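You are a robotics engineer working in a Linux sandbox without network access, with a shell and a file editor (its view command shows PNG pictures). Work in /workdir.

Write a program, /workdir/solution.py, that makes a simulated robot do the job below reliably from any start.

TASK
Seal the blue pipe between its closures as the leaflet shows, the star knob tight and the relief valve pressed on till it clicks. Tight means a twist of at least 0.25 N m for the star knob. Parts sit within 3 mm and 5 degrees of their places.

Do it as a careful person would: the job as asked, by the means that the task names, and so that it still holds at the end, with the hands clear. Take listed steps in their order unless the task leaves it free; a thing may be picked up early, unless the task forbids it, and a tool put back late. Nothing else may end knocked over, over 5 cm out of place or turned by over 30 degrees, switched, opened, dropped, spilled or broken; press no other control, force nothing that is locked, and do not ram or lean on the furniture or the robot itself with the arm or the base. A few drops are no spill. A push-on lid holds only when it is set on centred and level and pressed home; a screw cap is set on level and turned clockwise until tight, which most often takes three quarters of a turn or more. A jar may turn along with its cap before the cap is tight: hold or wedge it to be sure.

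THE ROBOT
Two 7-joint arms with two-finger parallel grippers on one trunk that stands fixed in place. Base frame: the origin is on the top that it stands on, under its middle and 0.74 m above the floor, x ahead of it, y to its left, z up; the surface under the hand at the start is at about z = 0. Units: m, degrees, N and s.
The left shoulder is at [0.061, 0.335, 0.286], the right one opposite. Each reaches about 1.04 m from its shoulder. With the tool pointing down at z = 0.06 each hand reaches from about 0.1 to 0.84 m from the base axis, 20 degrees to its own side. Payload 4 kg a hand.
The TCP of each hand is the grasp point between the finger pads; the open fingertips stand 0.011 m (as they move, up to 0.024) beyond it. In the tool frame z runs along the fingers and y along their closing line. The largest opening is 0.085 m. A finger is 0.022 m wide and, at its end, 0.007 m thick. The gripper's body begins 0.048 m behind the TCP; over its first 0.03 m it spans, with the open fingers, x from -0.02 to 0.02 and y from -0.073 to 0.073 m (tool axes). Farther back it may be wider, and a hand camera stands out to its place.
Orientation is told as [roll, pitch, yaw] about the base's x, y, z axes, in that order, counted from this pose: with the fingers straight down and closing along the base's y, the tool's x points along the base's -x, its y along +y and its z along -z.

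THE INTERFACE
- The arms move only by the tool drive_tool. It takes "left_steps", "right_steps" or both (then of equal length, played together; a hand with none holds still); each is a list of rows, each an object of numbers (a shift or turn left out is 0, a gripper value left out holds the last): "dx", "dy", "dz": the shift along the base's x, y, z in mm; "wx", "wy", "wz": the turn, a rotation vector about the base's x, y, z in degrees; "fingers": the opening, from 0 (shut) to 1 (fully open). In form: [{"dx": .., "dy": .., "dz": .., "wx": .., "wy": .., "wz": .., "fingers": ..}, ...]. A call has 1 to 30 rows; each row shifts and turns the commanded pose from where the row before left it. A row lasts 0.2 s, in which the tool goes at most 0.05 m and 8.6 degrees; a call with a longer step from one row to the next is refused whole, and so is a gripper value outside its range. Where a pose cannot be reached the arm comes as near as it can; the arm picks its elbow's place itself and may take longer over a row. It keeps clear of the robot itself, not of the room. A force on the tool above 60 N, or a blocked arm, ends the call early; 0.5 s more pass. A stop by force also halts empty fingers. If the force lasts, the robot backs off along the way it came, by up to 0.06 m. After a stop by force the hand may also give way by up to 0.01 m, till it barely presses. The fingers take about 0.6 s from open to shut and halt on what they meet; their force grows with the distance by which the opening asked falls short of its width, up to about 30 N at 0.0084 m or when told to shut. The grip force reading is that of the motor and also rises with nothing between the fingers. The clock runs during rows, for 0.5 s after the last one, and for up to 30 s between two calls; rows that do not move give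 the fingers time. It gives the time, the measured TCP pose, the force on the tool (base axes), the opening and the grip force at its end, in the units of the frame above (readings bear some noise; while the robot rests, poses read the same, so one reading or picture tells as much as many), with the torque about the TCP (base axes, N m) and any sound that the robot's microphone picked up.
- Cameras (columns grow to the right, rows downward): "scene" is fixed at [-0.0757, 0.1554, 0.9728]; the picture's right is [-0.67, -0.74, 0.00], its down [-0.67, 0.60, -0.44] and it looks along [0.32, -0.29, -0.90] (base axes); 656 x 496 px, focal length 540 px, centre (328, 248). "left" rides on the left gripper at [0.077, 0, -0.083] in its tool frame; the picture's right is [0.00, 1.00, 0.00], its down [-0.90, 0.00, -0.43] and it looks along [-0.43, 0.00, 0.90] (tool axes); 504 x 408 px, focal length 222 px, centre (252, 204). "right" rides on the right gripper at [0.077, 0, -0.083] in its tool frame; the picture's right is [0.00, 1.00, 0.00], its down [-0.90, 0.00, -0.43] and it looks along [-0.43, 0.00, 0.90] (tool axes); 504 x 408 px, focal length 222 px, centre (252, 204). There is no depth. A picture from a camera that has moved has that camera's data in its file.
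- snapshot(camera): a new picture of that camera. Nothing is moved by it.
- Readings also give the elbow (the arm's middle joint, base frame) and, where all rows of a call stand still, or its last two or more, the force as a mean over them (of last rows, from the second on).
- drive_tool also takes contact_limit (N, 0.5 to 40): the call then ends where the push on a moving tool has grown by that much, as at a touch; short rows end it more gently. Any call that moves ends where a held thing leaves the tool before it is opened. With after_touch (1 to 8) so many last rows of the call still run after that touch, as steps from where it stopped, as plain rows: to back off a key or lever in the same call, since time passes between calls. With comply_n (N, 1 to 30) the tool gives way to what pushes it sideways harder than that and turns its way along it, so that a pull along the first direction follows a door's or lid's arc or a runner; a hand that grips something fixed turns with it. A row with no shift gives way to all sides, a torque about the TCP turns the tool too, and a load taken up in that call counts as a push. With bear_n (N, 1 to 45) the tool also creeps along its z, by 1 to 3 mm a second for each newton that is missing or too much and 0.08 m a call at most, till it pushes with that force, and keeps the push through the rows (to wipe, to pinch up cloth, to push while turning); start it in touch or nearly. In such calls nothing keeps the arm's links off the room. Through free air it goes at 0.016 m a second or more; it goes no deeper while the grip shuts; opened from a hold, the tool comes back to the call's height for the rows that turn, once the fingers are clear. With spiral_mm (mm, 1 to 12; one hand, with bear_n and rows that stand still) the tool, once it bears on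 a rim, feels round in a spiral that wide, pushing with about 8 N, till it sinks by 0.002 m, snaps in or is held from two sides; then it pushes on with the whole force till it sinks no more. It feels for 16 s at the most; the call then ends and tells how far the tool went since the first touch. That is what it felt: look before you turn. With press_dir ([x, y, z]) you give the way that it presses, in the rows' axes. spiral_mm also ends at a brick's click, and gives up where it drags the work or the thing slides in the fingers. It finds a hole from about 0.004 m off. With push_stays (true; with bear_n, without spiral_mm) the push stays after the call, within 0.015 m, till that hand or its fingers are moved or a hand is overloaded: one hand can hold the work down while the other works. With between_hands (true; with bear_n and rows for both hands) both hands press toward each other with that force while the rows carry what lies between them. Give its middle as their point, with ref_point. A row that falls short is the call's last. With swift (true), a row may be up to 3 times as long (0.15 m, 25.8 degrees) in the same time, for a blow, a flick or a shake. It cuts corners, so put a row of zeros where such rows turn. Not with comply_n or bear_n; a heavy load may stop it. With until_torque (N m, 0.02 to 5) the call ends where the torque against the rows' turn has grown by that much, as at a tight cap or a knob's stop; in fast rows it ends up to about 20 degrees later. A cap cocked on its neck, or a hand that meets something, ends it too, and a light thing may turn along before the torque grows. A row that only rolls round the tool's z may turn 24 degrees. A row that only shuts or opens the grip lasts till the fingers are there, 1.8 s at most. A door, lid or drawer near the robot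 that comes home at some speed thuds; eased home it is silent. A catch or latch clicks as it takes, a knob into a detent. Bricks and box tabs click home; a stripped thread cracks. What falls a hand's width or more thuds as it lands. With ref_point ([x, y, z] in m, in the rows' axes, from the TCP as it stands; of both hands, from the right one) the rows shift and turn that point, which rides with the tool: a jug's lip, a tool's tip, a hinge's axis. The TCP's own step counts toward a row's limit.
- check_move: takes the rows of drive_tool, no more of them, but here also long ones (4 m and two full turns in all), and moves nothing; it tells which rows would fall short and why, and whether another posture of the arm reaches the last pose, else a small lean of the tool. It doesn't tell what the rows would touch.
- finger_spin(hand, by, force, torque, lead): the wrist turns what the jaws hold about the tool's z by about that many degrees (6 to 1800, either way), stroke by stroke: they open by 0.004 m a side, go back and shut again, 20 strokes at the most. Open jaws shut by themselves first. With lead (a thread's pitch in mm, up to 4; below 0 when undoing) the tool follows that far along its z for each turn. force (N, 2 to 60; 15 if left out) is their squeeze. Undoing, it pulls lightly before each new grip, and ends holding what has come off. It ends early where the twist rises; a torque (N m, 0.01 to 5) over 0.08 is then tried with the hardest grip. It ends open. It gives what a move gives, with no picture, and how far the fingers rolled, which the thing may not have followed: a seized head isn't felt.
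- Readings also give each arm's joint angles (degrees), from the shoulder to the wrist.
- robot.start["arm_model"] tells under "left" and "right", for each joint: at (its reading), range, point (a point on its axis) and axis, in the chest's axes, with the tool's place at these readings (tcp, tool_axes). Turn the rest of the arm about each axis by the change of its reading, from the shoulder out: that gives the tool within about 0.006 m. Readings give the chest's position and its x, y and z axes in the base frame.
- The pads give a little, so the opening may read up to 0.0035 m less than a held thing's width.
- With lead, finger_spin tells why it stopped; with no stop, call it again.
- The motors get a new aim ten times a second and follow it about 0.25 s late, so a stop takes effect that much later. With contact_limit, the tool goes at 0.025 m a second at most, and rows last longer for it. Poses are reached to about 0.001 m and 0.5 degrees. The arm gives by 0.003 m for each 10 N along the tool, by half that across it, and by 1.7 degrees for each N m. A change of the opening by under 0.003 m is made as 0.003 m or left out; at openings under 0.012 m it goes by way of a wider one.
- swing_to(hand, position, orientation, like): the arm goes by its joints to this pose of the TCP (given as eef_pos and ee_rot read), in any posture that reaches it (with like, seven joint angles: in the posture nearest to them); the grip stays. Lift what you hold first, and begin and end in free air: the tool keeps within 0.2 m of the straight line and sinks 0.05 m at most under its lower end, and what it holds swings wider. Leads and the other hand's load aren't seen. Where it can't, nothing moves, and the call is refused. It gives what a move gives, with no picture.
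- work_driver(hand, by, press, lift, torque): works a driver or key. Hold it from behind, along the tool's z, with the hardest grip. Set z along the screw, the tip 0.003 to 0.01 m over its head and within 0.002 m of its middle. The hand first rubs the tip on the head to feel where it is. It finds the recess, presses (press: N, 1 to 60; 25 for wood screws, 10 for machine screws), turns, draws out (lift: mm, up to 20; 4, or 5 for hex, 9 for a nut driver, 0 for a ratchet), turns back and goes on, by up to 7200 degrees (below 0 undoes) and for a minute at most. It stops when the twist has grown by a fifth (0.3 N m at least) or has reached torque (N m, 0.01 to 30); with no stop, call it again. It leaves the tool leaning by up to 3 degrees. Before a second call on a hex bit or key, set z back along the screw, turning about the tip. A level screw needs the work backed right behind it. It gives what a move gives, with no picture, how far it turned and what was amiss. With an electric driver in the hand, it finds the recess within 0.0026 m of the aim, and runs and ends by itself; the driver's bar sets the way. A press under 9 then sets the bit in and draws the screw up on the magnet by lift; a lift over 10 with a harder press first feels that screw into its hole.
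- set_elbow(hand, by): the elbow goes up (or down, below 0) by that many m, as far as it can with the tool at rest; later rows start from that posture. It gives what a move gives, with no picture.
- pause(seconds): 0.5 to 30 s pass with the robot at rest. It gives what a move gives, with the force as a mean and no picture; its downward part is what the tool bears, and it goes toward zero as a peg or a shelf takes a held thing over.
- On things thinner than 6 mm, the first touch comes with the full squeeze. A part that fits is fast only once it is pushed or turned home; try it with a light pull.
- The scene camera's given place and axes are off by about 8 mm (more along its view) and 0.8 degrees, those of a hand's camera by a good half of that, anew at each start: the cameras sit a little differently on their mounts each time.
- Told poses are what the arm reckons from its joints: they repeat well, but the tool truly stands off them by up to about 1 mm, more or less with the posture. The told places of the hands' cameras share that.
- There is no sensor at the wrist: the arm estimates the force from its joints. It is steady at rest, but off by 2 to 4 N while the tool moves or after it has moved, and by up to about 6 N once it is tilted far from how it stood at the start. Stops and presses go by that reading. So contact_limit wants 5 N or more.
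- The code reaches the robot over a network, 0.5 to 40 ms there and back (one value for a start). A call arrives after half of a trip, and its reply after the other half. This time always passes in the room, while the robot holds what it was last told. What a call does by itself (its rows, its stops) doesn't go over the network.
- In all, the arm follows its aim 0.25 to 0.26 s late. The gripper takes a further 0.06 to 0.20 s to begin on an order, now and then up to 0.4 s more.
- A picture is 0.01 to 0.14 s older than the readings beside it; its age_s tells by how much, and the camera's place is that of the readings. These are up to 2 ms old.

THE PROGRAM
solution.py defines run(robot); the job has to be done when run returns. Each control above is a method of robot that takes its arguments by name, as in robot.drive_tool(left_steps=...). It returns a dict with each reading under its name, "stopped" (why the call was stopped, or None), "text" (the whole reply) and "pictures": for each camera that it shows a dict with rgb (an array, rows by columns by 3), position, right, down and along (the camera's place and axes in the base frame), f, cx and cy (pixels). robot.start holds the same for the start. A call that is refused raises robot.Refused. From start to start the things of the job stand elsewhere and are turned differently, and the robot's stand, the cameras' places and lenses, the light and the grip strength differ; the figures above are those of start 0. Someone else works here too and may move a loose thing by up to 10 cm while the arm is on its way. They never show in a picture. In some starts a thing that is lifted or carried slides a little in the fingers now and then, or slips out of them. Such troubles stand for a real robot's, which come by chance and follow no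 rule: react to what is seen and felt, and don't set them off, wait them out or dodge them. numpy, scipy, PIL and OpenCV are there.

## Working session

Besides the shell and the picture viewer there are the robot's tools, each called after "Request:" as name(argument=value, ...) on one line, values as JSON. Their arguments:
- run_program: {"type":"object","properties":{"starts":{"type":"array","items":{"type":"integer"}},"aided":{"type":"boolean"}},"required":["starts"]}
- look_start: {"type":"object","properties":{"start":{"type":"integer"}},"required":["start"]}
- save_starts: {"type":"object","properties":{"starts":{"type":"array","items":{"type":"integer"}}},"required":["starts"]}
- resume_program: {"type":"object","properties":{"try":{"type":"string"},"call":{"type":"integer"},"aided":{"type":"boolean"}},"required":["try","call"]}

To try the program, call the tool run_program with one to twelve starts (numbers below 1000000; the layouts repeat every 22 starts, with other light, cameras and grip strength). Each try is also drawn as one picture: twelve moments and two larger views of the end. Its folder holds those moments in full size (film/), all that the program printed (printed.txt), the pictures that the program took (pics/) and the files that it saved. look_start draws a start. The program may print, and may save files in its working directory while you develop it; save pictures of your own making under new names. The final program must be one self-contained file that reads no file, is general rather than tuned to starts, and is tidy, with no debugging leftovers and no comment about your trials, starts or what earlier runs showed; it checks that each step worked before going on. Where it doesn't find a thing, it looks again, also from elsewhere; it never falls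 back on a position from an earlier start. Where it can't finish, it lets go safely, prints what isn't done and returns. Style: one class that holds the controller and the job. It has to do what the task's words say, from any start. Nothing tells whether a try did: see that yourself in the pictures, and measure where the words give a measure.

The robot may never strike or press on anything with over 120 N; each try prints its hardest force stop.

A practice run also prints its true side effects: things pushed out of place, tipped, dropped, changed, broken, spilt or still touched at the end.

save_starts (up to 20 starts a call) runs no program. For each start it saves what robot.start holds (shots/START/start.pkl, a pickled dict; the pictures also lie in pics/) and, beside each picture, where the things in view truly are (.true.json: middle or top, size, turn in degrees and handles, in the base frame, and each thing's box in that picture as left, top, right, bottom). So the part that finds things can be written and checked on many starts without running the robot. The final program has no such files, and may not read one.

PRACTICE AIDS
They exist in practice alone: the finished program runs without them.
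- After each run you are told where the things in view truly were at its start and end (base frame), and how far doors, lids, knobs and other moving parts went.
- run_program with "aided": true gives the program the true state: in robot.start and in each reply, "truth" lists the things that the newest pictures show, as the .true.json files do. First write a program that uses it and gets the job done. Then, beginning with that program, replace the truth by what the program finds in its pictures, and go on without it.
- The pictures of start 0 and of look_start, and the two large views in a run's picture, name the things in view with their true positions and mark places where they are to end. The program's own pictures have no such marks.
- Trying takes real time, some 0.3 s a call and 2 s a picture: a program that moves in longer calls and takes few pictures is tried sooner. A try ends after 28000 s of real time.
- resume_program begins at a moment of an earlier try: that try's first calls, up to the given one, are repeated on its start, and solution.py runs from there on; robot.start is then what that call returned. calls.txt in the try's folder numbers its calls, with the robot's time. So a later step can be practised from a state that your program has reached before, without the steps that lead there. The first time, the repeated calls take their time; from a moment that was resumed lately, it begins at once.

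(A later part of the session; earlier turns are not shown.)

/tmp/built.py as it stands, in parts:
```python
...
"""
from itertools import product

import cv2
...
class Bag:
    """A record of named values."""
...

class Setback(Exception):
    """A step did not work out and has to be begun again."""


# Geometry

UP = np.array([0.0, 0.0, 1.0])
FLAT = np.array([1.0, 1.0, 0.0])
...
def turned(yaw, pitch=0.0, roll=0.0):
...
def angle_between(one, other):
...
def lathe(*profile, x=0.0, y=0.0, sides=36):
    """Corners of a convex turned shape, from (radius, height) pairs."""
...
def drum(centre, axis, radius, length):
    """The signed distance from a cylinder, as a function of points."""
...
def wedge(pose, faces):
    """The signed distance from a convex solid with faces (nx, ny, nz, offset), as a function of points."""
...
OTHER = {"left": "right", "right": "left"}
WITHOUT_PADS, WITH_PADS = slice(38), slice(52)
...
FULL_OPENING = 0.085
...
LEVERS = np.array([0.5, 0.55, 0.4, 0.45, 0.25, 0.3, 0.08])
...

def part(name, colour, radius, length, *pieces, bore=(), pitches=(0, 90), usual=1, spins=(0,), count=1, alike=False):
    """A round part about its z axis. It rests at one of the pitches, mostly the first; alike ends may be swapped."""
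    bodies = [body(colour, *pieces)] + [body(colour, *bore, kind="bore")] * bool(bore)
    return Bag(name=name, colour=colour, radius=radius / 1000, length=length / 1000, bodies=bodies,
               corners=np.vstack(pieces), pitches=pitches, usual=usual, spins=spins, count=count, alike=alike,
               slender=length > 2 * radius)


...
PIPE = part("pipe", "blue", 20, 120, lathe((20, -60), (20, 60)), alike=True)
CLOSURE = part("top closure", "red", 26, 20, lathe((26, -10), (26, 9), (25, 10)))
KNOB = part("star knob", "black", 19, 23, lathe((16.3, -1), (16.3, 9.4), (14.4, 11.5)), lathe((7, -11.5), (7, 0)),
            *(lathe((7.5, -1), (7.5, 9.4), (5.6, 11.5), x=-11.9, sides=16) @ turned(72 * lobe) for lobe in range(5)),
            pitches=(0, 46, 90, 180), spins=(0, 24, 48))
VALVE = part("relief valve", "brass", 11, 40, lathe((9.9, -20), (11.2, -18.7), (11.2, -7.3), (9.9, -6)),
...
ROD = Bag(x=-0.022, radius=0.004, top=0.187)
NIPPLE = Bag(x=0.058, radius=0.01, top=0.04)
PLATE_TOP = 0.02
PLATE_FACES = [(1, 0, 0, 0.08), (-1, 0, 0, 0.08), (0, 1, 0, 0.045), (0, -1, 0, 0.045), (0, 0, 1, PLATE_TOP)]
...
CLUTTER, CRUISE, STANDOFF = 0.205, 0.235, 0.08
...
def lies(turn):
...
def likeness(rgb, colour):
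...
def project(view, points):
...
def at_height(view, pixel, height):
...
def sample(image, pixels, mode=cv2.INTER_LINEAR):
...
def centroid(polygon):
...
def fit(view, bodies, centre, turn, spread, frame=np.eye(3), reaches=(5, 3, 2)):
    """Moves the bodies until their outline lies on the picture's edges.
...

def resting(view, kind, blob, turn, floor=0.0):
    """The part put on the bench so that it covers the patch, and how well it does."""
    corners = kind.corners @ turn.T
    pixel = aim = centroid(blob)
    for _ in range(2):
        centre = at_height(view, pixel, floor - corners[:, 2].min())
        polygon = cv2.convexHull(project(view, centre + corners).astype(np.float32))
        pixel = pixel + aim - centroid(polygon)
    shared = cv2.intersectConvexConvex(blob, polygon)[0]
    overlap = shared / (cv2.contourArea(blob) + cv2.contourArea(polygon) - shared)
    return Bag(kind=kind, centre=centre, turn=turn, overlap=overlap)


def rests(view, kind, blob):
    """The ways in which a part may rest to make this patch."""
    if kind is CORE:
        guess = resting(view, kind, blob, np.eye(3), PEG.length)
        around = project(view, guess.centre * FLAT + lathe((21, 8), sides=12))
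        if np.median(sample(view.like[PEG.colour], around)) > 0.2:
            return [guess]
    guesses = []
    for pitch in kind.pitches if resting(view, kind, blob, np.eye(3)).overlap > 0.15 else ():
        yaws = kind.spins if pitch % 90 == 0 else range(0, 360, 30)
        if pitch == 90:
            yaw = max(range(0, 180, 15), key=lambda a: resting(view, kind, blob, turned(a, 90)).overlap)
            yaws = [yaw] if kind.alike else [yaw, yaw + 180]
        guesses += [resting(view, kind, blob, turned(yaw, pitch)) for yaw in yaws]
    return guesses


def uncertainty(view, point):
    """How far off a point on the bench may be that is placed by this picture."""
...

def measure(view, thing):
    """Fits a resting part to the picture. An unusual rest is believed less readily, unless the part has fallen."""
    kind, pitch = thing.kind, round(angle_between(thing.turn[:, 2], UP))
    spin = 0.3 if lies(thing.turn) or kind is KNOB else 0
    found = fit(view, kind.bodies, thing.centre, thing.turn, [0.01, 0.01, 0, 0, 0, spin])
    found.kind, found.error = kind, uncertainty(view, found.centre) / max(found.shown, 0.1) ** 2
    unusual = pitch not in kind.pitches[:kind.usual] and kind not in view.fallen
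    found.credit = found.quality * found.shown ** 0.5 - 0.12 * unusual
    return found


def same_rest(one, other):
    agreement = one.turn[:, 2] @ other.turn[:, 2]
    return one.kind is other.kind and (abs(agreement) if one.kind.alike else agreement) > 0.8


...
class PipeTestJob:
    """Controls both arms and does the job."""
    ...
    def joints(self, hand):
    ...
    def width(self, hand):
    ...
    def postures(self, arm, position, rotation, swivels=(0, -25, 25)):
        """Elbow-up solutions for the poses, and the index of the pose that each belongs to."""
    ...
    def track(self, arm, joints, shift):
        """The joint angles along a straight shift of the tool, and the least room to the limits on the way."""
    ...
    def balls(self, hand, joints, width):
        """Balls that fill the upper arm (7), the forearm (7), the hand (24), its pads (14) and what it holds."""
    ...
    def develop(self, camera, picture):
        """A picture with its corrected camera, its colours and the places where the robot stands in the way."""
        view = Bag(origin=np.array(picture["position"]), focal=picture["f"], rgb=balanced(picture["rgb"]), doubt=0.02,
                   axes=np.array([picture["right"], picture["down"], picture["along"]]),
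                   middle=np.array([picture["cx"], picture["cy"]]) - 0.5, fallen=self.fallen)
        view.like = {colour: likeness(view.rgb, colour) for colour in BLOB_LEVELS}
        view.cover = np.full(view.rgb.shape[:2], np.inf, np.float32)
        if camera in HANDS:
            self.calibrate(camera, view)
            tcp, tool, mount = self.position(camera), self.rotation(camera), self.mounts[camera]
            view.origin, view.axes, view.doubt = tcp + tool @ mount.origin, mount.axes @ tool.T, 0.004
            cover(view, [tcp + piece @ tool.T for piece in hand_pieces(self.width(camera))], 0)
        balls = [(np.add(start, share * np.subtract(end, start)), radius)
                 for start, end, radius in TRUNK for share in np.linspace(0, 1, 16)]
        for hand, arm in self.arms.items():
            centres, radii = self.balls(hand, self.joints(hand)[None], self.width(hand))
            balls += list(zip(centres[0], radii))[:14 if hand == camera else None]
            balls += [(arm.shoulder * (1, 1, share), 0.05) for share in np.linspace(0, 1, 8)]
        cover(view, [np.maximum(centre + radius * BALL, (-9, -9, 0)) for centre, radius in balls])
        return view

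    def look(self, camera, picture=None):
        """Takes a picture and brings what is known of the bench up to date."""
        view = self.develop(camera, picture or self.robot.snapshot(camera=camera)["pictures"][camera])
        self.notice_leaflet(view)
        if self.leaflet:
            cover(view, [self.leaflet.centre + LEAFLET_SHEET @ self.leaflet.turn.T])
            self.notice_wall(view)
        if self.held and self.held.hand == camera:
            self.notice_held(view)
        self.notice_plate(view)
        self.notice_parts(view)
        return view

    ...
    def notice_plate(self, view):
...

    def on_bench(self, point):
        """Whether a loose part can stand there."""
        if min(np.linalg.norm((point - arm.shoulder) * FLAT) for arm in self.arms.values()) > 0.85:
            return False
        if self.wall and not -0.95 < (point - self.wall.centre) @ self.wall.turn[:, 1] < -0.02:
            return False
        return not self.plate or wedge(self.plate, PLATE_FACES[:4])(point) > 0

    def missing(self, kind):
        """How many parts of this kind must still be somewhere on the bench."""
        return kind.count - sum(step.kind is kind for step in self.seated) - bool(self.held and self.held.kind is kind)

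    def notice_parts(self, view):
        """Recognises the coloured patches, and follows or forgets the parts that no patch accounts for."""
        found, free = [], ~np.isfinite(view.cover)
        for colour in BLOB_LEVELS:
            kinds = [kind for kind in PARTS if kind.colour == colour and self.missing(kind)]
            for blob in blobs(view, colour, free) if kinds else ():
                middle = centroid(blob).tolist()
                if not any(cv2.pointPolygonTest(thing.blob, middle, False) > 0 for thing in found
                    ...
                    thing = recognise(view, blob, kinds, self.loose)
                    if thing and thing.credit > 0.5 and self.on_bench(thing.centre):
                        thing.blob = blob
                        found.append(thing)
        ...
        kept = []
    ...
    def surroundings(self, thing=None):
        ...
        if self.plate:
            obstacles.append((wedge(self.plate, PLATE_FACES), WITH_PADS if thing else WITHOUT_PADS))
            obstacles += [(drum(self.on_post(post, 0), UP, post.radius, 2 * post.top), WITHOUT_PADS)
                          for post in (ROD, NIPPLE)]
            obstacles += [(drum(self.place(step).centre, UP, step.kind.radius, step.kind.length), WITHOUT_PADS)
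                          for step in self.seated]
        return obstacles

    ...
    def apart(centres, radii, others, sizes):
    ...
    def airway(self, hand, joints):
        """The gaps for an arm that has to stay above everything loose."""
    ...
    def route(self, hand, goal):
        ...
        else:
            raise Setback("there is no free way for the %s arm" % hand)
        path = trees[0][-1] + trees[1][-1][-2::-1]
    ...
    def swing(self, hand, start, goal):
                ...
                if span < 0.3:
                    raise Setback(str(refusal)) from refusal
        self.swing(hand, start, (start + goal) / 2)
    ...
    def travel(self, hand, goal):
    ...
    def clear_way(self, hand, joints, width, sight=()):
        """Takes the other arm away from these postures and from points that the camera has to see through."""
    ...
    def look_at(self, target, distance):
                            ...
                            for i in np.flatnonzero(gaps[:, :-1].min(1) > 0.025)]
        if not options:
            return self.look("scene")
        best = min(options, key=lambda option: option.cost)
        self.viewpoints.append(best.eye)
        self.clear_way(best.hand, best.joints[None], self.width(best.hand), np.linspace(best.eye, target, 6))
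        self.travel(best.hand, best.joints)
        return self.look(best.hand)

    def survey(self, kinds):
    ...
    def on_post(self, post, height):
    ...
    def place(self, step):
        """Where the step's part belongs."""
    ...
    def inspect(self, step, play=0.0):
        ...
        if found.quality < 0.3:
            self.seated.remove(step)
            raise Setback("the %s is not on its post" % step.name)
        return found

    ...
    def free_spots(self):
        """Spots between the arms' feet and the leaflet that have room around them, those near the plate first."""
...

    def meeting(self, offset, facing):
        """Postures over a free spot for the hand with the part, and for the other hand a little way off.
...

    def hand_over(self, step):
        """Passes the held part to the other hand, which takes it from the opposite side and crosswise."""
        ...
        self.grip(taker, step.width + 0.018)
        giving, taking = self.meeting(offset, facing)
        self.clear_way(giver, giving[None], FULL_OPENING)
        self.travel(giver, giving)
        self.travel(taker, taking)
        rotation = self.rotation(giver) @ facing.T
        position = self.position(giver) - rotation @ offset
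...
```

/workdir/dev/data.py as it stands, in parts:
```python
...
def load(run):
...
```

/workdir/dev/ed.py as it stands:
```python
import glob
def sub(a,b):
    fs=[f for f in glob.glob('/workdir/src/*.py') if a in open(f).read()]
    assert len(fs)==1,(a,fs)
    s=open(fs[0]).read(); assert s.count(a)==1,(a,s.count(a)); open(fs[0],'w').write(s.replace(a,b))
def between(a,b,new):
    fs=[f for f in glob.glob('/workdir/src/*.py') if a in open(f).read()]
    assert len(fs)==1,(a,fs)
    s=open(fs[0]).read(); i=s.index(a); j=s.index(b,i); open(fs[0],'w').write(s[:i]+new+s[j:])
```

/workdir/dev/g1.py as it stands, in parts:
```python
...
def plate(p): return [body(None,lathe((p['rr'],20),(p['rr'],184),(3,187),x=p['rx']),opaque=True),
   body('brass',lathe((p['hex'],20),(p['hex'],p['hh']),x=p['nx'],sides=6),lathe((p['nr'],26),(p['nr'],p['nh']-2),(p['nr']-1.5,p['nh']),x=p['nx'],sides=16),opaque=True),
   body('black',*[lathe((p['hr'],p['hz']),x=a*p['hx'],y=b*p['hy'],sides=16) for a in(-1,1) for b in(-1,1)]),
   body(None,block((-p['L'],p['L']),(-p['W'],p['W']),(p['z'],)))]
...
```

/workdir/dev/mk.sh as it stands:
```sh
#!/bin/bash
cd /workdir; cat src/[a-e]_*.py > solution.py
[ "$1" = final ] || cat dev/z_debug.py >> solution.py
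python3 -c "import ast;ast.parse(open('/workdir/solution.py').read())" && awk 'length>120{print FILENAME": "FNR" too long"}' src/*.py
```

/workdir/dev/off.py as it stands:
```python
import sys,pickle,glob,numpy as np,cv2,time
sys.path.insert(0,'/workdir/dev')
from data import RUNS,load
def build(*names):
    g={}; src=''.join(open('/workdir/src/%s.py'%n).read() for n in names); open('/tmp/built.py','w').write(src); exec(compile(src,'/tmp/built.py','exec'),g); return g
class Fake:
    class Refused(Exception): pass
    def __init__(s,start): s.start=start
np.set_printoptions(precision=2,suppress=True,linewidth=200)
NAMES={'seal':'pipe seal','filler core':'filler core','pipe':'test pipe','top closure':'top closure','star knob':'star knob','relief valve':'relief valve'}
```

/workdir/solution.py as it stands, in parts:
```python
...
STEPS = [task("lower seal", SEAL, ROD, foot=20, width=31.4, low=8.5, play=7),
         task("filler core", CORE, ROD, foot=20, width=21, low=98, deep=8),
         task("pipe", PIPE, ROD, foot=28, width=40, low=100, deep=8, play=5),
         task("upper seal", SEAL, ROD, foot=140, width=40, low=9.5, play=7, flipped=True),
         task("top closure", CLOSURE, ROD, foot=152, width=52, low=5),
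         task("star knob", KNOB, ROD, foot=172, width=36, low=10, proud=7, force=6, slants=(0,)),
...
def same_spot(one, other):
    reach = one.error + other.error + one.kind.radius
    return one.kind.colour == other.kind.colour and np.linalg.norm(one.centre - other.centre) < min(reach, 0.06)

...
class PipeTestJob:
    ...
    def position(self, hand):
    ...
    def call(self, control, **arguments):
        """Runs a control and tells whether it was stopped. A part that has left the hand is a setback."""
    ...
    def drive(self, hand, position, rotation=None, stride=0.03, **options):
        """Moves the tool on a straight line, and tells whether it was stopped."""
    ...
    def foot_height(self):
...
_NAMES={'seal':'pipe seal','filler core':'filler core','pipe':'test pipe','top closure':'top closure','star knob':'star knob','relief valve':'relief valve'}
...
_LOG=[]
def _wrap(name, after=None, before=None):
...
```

```bash
cd /workdir/dev; python3 - <<'EOF'
from ed import *
sub('''class Setback(Exception):
    """A step did not work out and has to be begun again."""
''','''class Setback(Exception):
    """A step did not work out and has to be begun again."""


class NoWay(Setback):
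    """An arm cannot travel to a posture. Nothing has been touched."""
''')
sub('''raise Setback("there is no free way for the %s arm" % hand)''','''raise NoWay("there is no free way for the %s arm" % hand)''')
sub('''raise Setback(str(refusal)) from refusal''','''raise NoWay(str(refusal)) from refusal''')
sub('''        if not options:
            return self.look("scene")
        best = min(options, key=lambda option: option.cost)
        self.viewpoints.append(best.eye)
        self.clear_way(best.hand, best.joints[None], self.width(best.hand), np.linspace(best.eye, target, 6))
        self.travel(best.hand, best.joints)
        return self.look(best.hand)
''','''        for best in sorted(options, key=lambda option: option.cost)[:12:6]:
            with suppress(NoWay):
                self.viewpoints.append(best.eye)
                self.clear_way(best.hand, best.joints[None], self.width(best.hand), np.linspace(best.eye, target, 6))
                self.travel(best.hand, best.joints)
                return self.look(best.hand)
        return self.look("scene")
''')
sub('''from itertools import product
''','''from contextlib import suppress
from itertools import product
''')
# meeting moves the arms too
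between('''    def meeting(self, offset, facing):''','''    def hand_over(self, step):''','''    def meet(self, offset, facing):
        """Brings the hand with the part over a free spot, and the other hand a little way in front of it.

        The offset and the facing tell the first hand's pose in the other one's tool frame once both have the part.
        """
        giver, taker, count = self.held.hand, OTHER[self.held.hand], 12000
        spots = self.random.choice(self.free_spots(), count) + self.random.uniform(0.28, 0.5, (count, 1)) * UP
        rotations = Rotation.random(count, self.random).as_matrix()
        giving, index = self.postures(self.arms[giver], spots + rotations @ offset, rotations @ facing)
        free = self.airway(giver, giving)[:, :-1].min(1) > 0.025
        taking, pair = self.postures(self.arms[taker], spots[index[free]], rotations[index[free]])
        giving, index = giving[free][pair], index[free][pair]
        paths, room = self.track(self.arms[taker], taking, -STANDOFF * rotations[index, :, 2])
        taking, ways = paths[:, -1], []
        costs = (np.abs(giving - self.joints(giver)) + np.abs(taking - self.joints(taker))) @ LEVERS
        for i in np.flatnonzero((self.airway(taker, taking)[:, :-1].min(1) > 0.025) & (room > 0.1)):
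            centres, radii = self.balls(giver, giving[[i]], self.width(giver))
            if self.apart(*self.balls(taker, taking[[i]], self.width(taker)), centres[0], radii).min() > 0.025:
                ways.append(i)
        for i in sorted(ways, key=lambda i: costs[i] + 5 * spots[index[i], 2] - 2 * room[i])[:20:5]:
            with suppress(NoWay):
                self.clear_way(giver, np.linspace(self.joints(giver), giving[i], 4), FULL_OPENING)
                self.travel(giver, giving[i])
                self.travel(taker, taking[i])
                return
        raise Setback("the hands have no room to meet")

''')
sub('''        giving, taking = self.meeting(offset, facing)
        self.clear_way(giver, giving[None], FULL_OPENING)
        self.travel(giver, giving)
        self.travel(taker, taking)
''','''        self.meet(offset, facing)
''')
# undersides
sub('''def part(name, colour, radius, length, *pieces, bore=(), pitches=(0, 90), usual=1, spins=(0,), count=1, alike=False):
    """A round part about its z axis. It rests at one of the pitches, mostly the first; alike ends may be swapped."""
''','''def part(name, colour, radius, length, *pieces, bore=(), pitches=(0, 90), usual=1, spins=(0,), count=1, alike=False,
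         underside=None):
    """A round part about its z axis. It rests at one of the pitches, mostly the first; alike ends may be swapped.

    Its underside may be marked by a ring: a colour, circles where the ring may be, and one circle beside it.
    """
''')
sub('''               slender=length > 2 * radius)''','''               slender=length > 2 * radius, underside=underside)''')
sub('''CLOSURE = part("top closure", "red", 26, 20, lathe((26, -10), (26, 9), (25, 10)))''',
'''CLOSURE = part("top closure", "red", 26, 20, lathe((26, -10), (26, 9), (25, 10)), pitches=(0, 90, 180),
               underside=("dark", [lathe((radius, -9)) for radius in (19.5, 20.5, 21.5)], lathe((16, -6))))''')
sub('''lathe((7, -11.5), (7, 0)),''','''lathe((9, -11.5), (9, 0)),''')
sub('''pitches=(0, 46, 90, 180), spins=(0, 24, 48))''','''pitches=(0, 53, 90, 180), spins=(0, 24, 48), underside=("brass", [lathe((7, -11.5))], lathe((14, -1))))''')
between('''def measure(view, thing):''','''def same_rest(one, other):''','''def ring_shows(view, thing):
    """How clearly (from -1 to 1) the ring on the part's underside shows."""
    colour, circles, beside = thing.kind.underside
    points = thing.centre + np.array([beside, *circles]) @ thing.turn.T
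    like = likeness(sample(view.rgb, project(view, points)), colour)
    return np.clip(np.median(like[1:].max(0) - like[0]) / 0.15 - 1.3, -1, 1)


def measure(view, thing):
    """Fits a resting part to the picture. An unusual rest is believed less readily, unless the part has fallen."""
    kind, pitch = thing.kind, round(angle_between(thing.turn[:, 2], UP))
    spin = 0.3 if lies(thing.turn) or kind is KNOB else 0
    found = fit(view, kind.bodies, thing.centre, thing.turn, [0.01, 0.01, 0, 0, 0, spin])
    found.kind, found.error = kind, uncertainty(view, found.centre) / max(found.shown, 0.1) ** 2
    unusual = pitch not in kind.pitches[:kind.usual] and kind not in view.fallen
    found.credit = found.quality * found.shown ** 0.5 - 0.12 * unusual
    if kind.underside and pitch == 180:
        found.credit += 0.4 * found.quality * ring_shows(view, found)
    return found


''')
# on the plate
between('''def resting(view, kind, blob, turn, floor=0.0):''','''def rests(view, kind, blob):''','''def on_plate(plate, point):
    """Whether the point lies over the base plate."""
    return bool(plate) and wedge(plate, PLATE_FACES[:4])(point) < 0


def resting(view, kind, blob, turn, floor=None):
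    """The part put down so that it covers the patch, and how well it does. One that fell may be on the base plate."""
    if floor is None:
        raised = kind in view.fallen and resting(view, kind, blob, turn, PLATE_TOP)
        return raised if raised and on_plate(view.known_plate, raised.centre) else resting(view, kind, blob, turn, 0)
    corners = kind.corners @ turn.T
    pixel = aim = centroid(blob)
    for _ in range(2):
        centre = at_height(view, pixel, floor - corners[:, 2].min())
        polygon = cv2.convexHull(project(view, centre + corners).astype(np.float32))
        pixel = pixel + aim - centroid(polygon)
    shared = cv2.intersectConvexConvex(blob, polygon)[0]
    overlap = shared / (cv2.contourArea(blob) + cv2.contourArea(polygon) - shared)
    return Bag(kind=kind, centre=centre, turn=turn, overlap=overlap)


''')
sub('''        self.notice_plate(view)
        self.notice_parts(view)''','''        self.notice_plate(view)
        view.known_plate, view.fallen = self.plate, self.fallen
        self.notice_parts(view)''')
sub(''' - 0.5, fallen=self.fallen)''',''' - 0.5)''')
between('''    def on_bench(self, point):''','''    def missing(self, kind):''','''    def on_bench(self, point, fallen=False):
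        """Whether a loose part can be there. Only one that fell can be on the base plate."""
        if min(np.linalg.norm((point - arm.shoulder) * FLAT) for arm in self.arms.values()) > 0.85:
            return False
        if self.wall and not -0.95 < (point - self.wall.centre) @ self.wall.turn[:, 1] < -0.02:
            return False
        if on_plate(self.plate, point):
            return fallen and np.linalg.norm(point - self.on_post(NIPPLE, point[2])) > 0.015
        return True

''')
sub('''self.on_bench(thing.centre):''','''self.on_bench(thing.centre, thing.kind in self.fallen):''')
sub('''            obstacles.append((wedge(self.plate, PLATE_FACES), WITH_PADS if thing else WITHOUT_PADS))
            obstacles += [(drum(self.on_post(post, 0), UP, post.radius, 2 * post.top), WITHOUT_PADS)
                          for post in (ROD, NIPPLE)]
            obstacles += [(drum(self.place(step).centre, UP, step.kind.radius, step.kind.length), WITHOUT_PADS)
                          for step in self.seated]
''','''            balls, beside = WITH_PADS if thing else WITHOUT_PADS, thing and not on_plate(self.plate, thing.centre)
            obstacles.append((wedge(self.plate, PLATE_FACES), WITH_PADS if beside else WITHOUT_PADS))
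            obstacles += [(drum(self.on_post(post, 0), UP, post.radius, 2 * post.top), balls) for post in (ROD, NIPPLE)]
            obstacles += [(drum(self.place(step).centre, UP, step.kind.radius, step.kind.length), balls)
                          for step in self.seated]
''')
sub('''            self.seated.remove(step)
            raise Setback("the %s is not on its post" % step.name)''','''            self.seated.remove(step)
            self.fallen.append(step.kind)
            raise Setback("the %s is not on its post" % step.name)''')
EOF
./mk.sh; cat > u1.py <<'EOF'
from off import *
g=build('a_head','b_robot','c_see','d_move','e_job'); globals().update(g)
# ring score at the true place, for the upside-down hypothesis
for run in sys.argv[1:]:
    run=glob.glob('/workdir/runs/*'+run)[-1]
    L=pickle.load(open(run+'/log.pkl','rb')); fs=sorted(glob.glob(run+'/pics/*.png'))
    fs=[run+'/pics/000_%s.png'%c for c in('scene','left','right')]+[f for f in fs if '/000_' not in f]
    job=PipeTestJob(Fake(L['start'])); out={}
    for e,f in zip(L['log'],fs):
        if e['held']: continue
        e['pic']['rgb']=cv2.imread(f)[...,::-1].copy(); job.state=e['state']; v=job.develop(e['cam'],e['pic']); v.fallen=[]; v.known_plate=None
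        for kind in (CLOSURE,KNOB):
            for t in e['truth'] or []:
                if t['name']==kind.name and t['centre'][2]<0.02:
                    r=[[measure(v,Bag(kind=kind,centre=np.array(t['centre']),turn=turned(s,p))) for s in kind.spins] for p in (0,180)]
                    a,b=[max(x,key=lambda y:y.credit) for x in r]
                    if max(a.credit,b.credit)>.45: out.setdefault((kind.name,t.get('tilt')),[]).append('%s%d:%.2f/%.2f(%.1f)'%(e['cam'][0],e['n'],a.credit,b.credit,ring_shows(v,b)))
    for k,x in out.items(): print(run[-12:],k,' '.join(x))
EOF
python3 u1.py 025_start10 022_start5 022_start17
```

```text
/025_start10 ('top closure', 0) s0:0.92/0.44(-1.0) r0:0.95/0.45(-1.0) l1:0.92/0.43(-1.0) r9:0.93/0.44(-1.0) r10:0.76/0.34(-1.0) r11:0.67/0.28(-1.0) r12:0.73/0.32(-1.0)
/025_start10 ('star knob', 0) s0:0.87/0.29(-1.0) l0:0.90/0.41(-1.0) r0:0.91/0.39(-1.0) l1:0.51/0.08(-1.0) r9:0.79/0.30(-1.0) r10:0.70/0.13(-1.0) r16:0.92/0.43(-1.0) r17:0.93/0.44(-1.0) r18:0.92/0.41(-1.0) r19:0.88/0.26(-1.0)
/025_start10 ('top closure', 180) l15:0.70/0.84(1.0) r16:0.88/1.12(1.0) r17:0.49/0.28(-0.3) r23:0.48/0.34(-0.1) l30:0.53/0.77(1.0) r36:0.69/0.83(1.0) r37:0.77/0.96(1.0) r38:0.73/0.94(1.0) r39:0.81/1.02(1.0) r45:0.78/0.34(-1.0) l46:0.93/1.01(0.5) l47:0.92/1.17(1.0) l48:0.87/1.10(1.0) l49:0.79/1.00(1.0) l54:0.50/0.61(1.0) l55:0.64/0.71(0.6) l56:0.53/0.67(0.9) l57:0.45/0.61(1.0) l58:0.46/0.62(1.0) l63:0.43/0.57(1.0) r72:0.82/1.03(1.0) l73:0.85/1.08(1.0) l74:0.76/0.95(1.0) l75:0.69/0.86(1.0) l76:0.74/0.90(1.0)
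/025_start10 ('star knob', 180) l22:0.29/0.99(1.0) l29:0.36/0.75(1.0) l30:0.89/1.17(1.0) l31:0.84/1.09(1.0) l32:0.44/1.02(1.0) l33:0.24/0.75(1.0) r37:0.72/1.02(0.8) r38:0.48/0.76(0.2) l46:0.87/1.10(1.0) l47:0.89/1.15(1.0) l48:0.89/1.12(1.0) l49:0.83/1.05(1.0) r64:0.60/0.76(0.5) r65:0.56/0.57(-0.1) r66:0.28/0.56(0.4) l82:0.88/1.12(1.0) r83:0.91/1.17(1.0) r84:0.93/1.17(1.0) r85:0.90/1.16(1.0) r86:0.23/0.99(1.0)
s/022_start5 ('star knob', 0) l0:0.92/0.43(-1.0) r0:0.89/0.43(-1.0) r1:0.90/0.42(-1.0) r12:0.87/0.40(-1.0) r13:0.63/0.19(-1.0) l39:0.89/0.33(-1.0) l40:0.60/0.06(-1.0) l48:0.93/0.44(-1.0) l49:0.92/0.42(-1.0) l50:0.86/0.35(-1.0) l51:0.84/0.21(-1.0)
s/022_start5 ('top closure', 0) r1:0.92/0.43(-1.0) r3:0.76/0.31(-1.0) r5:0.54/0.15(-1.0) r11:0.61/0.25(-1.0) l29:0.94/0.44(-1.0) l30:0.62/0.32(-1.0) l31:0.70/0.30(-1.0) l32:0.77/0.35(-1.0) l33:0.54/0.10(-1.0) l39:0.80/0.36(-1.0) l40:0.69/0.29(-1.0) l41:0.76/0.34(-1.0) l42:0.78/0.35(-1.0)
/022_start17 ('top closure', 0) r1:0.67/0.19(-1.0) r3:0.92/0.43(-1.0) r5:0.93/0.44(-1.0) l32:0.63/0.18(-1.0) r33:0.93/0.43(-1.0) r34:0.92/0.43(-1.0) r35:0.92/0.43(-1.0) r36:0.62/0.14(-1.0) l42:0.85/0.39(-1.0) l43:0.70/0.30(-1.0) l44:0.77/0.34(-1.0) l45:0.72/0.31(-1.0)
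/022_start17 ('star knob', 0) r1:0.91/0.43(-1.0) r3:0.88/0.40(-1.0) r5:0.90/0.42(-1.0) l6:0.90/0.21(-1.0) l7:0.88/0.11(-1.0) l8:0.62/0.09(-1.0) r23:0.83/0.16(-1.0) l24:0.88/0.36(-1.0) l25:0.88/0.25(-1.0) l26:0.86/0.19(-1.0) l27:0.87/0.22(-1.0) l32:0.92/0.17(-1.0) r33:0.90/0.42(-1.0) r34:0.81/0.36(-1.0) r35:0.82/0.11(-1.0) r36:0.73/0.05(-1.0) r41:0.76/0.27(-1.0) l44:0.53/0.06(-1.0) l50:0.83/0.10(-1.0) r51:0.91/0.42(-1.0) r52:0.88/0.39(-1.0) r53:0.84/0.34(-1.0) r54:0.82/0.07(-1.0) r57:0.72/0.05(-1.0) r58:0.91/0.42(-1.0) r59:0.89/0.39(-1.0) r60:0.84/0.36(-1.0) r61:0.72/0.11(-1.0)
```

```bash
cd /workdir/dev; python3 - <<'EOF'
from ed import *
sub('''    reach = one.error + other.error + one.kind.radius
    return one.kind.colour == other.kind.colour and np.linalg.norm(one.centre - other.centre) < min(reach, 0.06)''',
'''    reach = min(one.error + other.error + one.kind.radius, 0.06) if one.kind.colour == other.kind.colour else 0.015
    return np.linalg.norm(one.centre - other.centre) < reach''')
EOF
cat > z_drop.py <<'EOF'

# ---- test: let go of parts in mid-air
_DROP={}
_SEED=1; _P=.4
def _init(s,r,robot):
    g=np.random.default_rng([_SEED,int(abs(s.position('left')).sum()*1e4)])
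    for st in STEPS:
        if g.random()<_P: _DROP[st.name]=(g.choice(['lift','lift','way','post']),g.random(3))
    print('DROPS',_DROP)
_wrap('__init__',_init)
def _letgo(s,mode):
    h=s.held
    if h and _DROP.get(h.step.name,[0])[0]==mode:
        r=_DROP.pop(h.step.name)[1]
        if mode=='post': s.drive(h.hand,s.position(h.hand)+0.05*(r-.5)*FLAT-0.03*r[2]*UP)
        print('LETGO',h.step.name,mode,1000*s.foot_height())
        s.call('drive_tool',**{h.hand+'_steps':[{'fingers':(h.width+0.006)/0.085},{},{},{}]})
_old_rise=PipeTestJob.rise
def _rise(s,hand):
    h=s.held
    if h and h.hand==hand and _DROP.get(h.step.name,[0])[0]=='lift':
        s.drive(hand,s.position(hand)+(0.05+0.15*_DROP[h.step.name][1][0])*UP); _letgo(s,'lift')
    _old_rise(s,hand)
PipeTestJob.rise=_rise
_old_swing=PipeTestJob.swing
def _swing(s,hand,a,b):
    h=s.held
    if h and h.hand==hand and _DROP.get(h.step.name,[0])[0]=='way':
        _old_swing(s,hand,a,(a+b)/2); _letgo(s,'way')
    _old_swing(s,hand,a,b)
PipeTestJob.swing=_swing
_wrap('carry',lambda s,r,*a:_letgo(s,'post'))
def _truth(s,r,*a):
    print('  TRUTH',[(x['name'],x['centre'],x.get('tilt')) for x in _LOG[-1]['truth'] or [] if s.fallen and x['name']==_NAMES[s.fallen[-1].name]])
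_wrap('recover',_truth)
EOF
./mk.sh; cat z_drop.py >> ../solution.py
```

```text
(no output)
```

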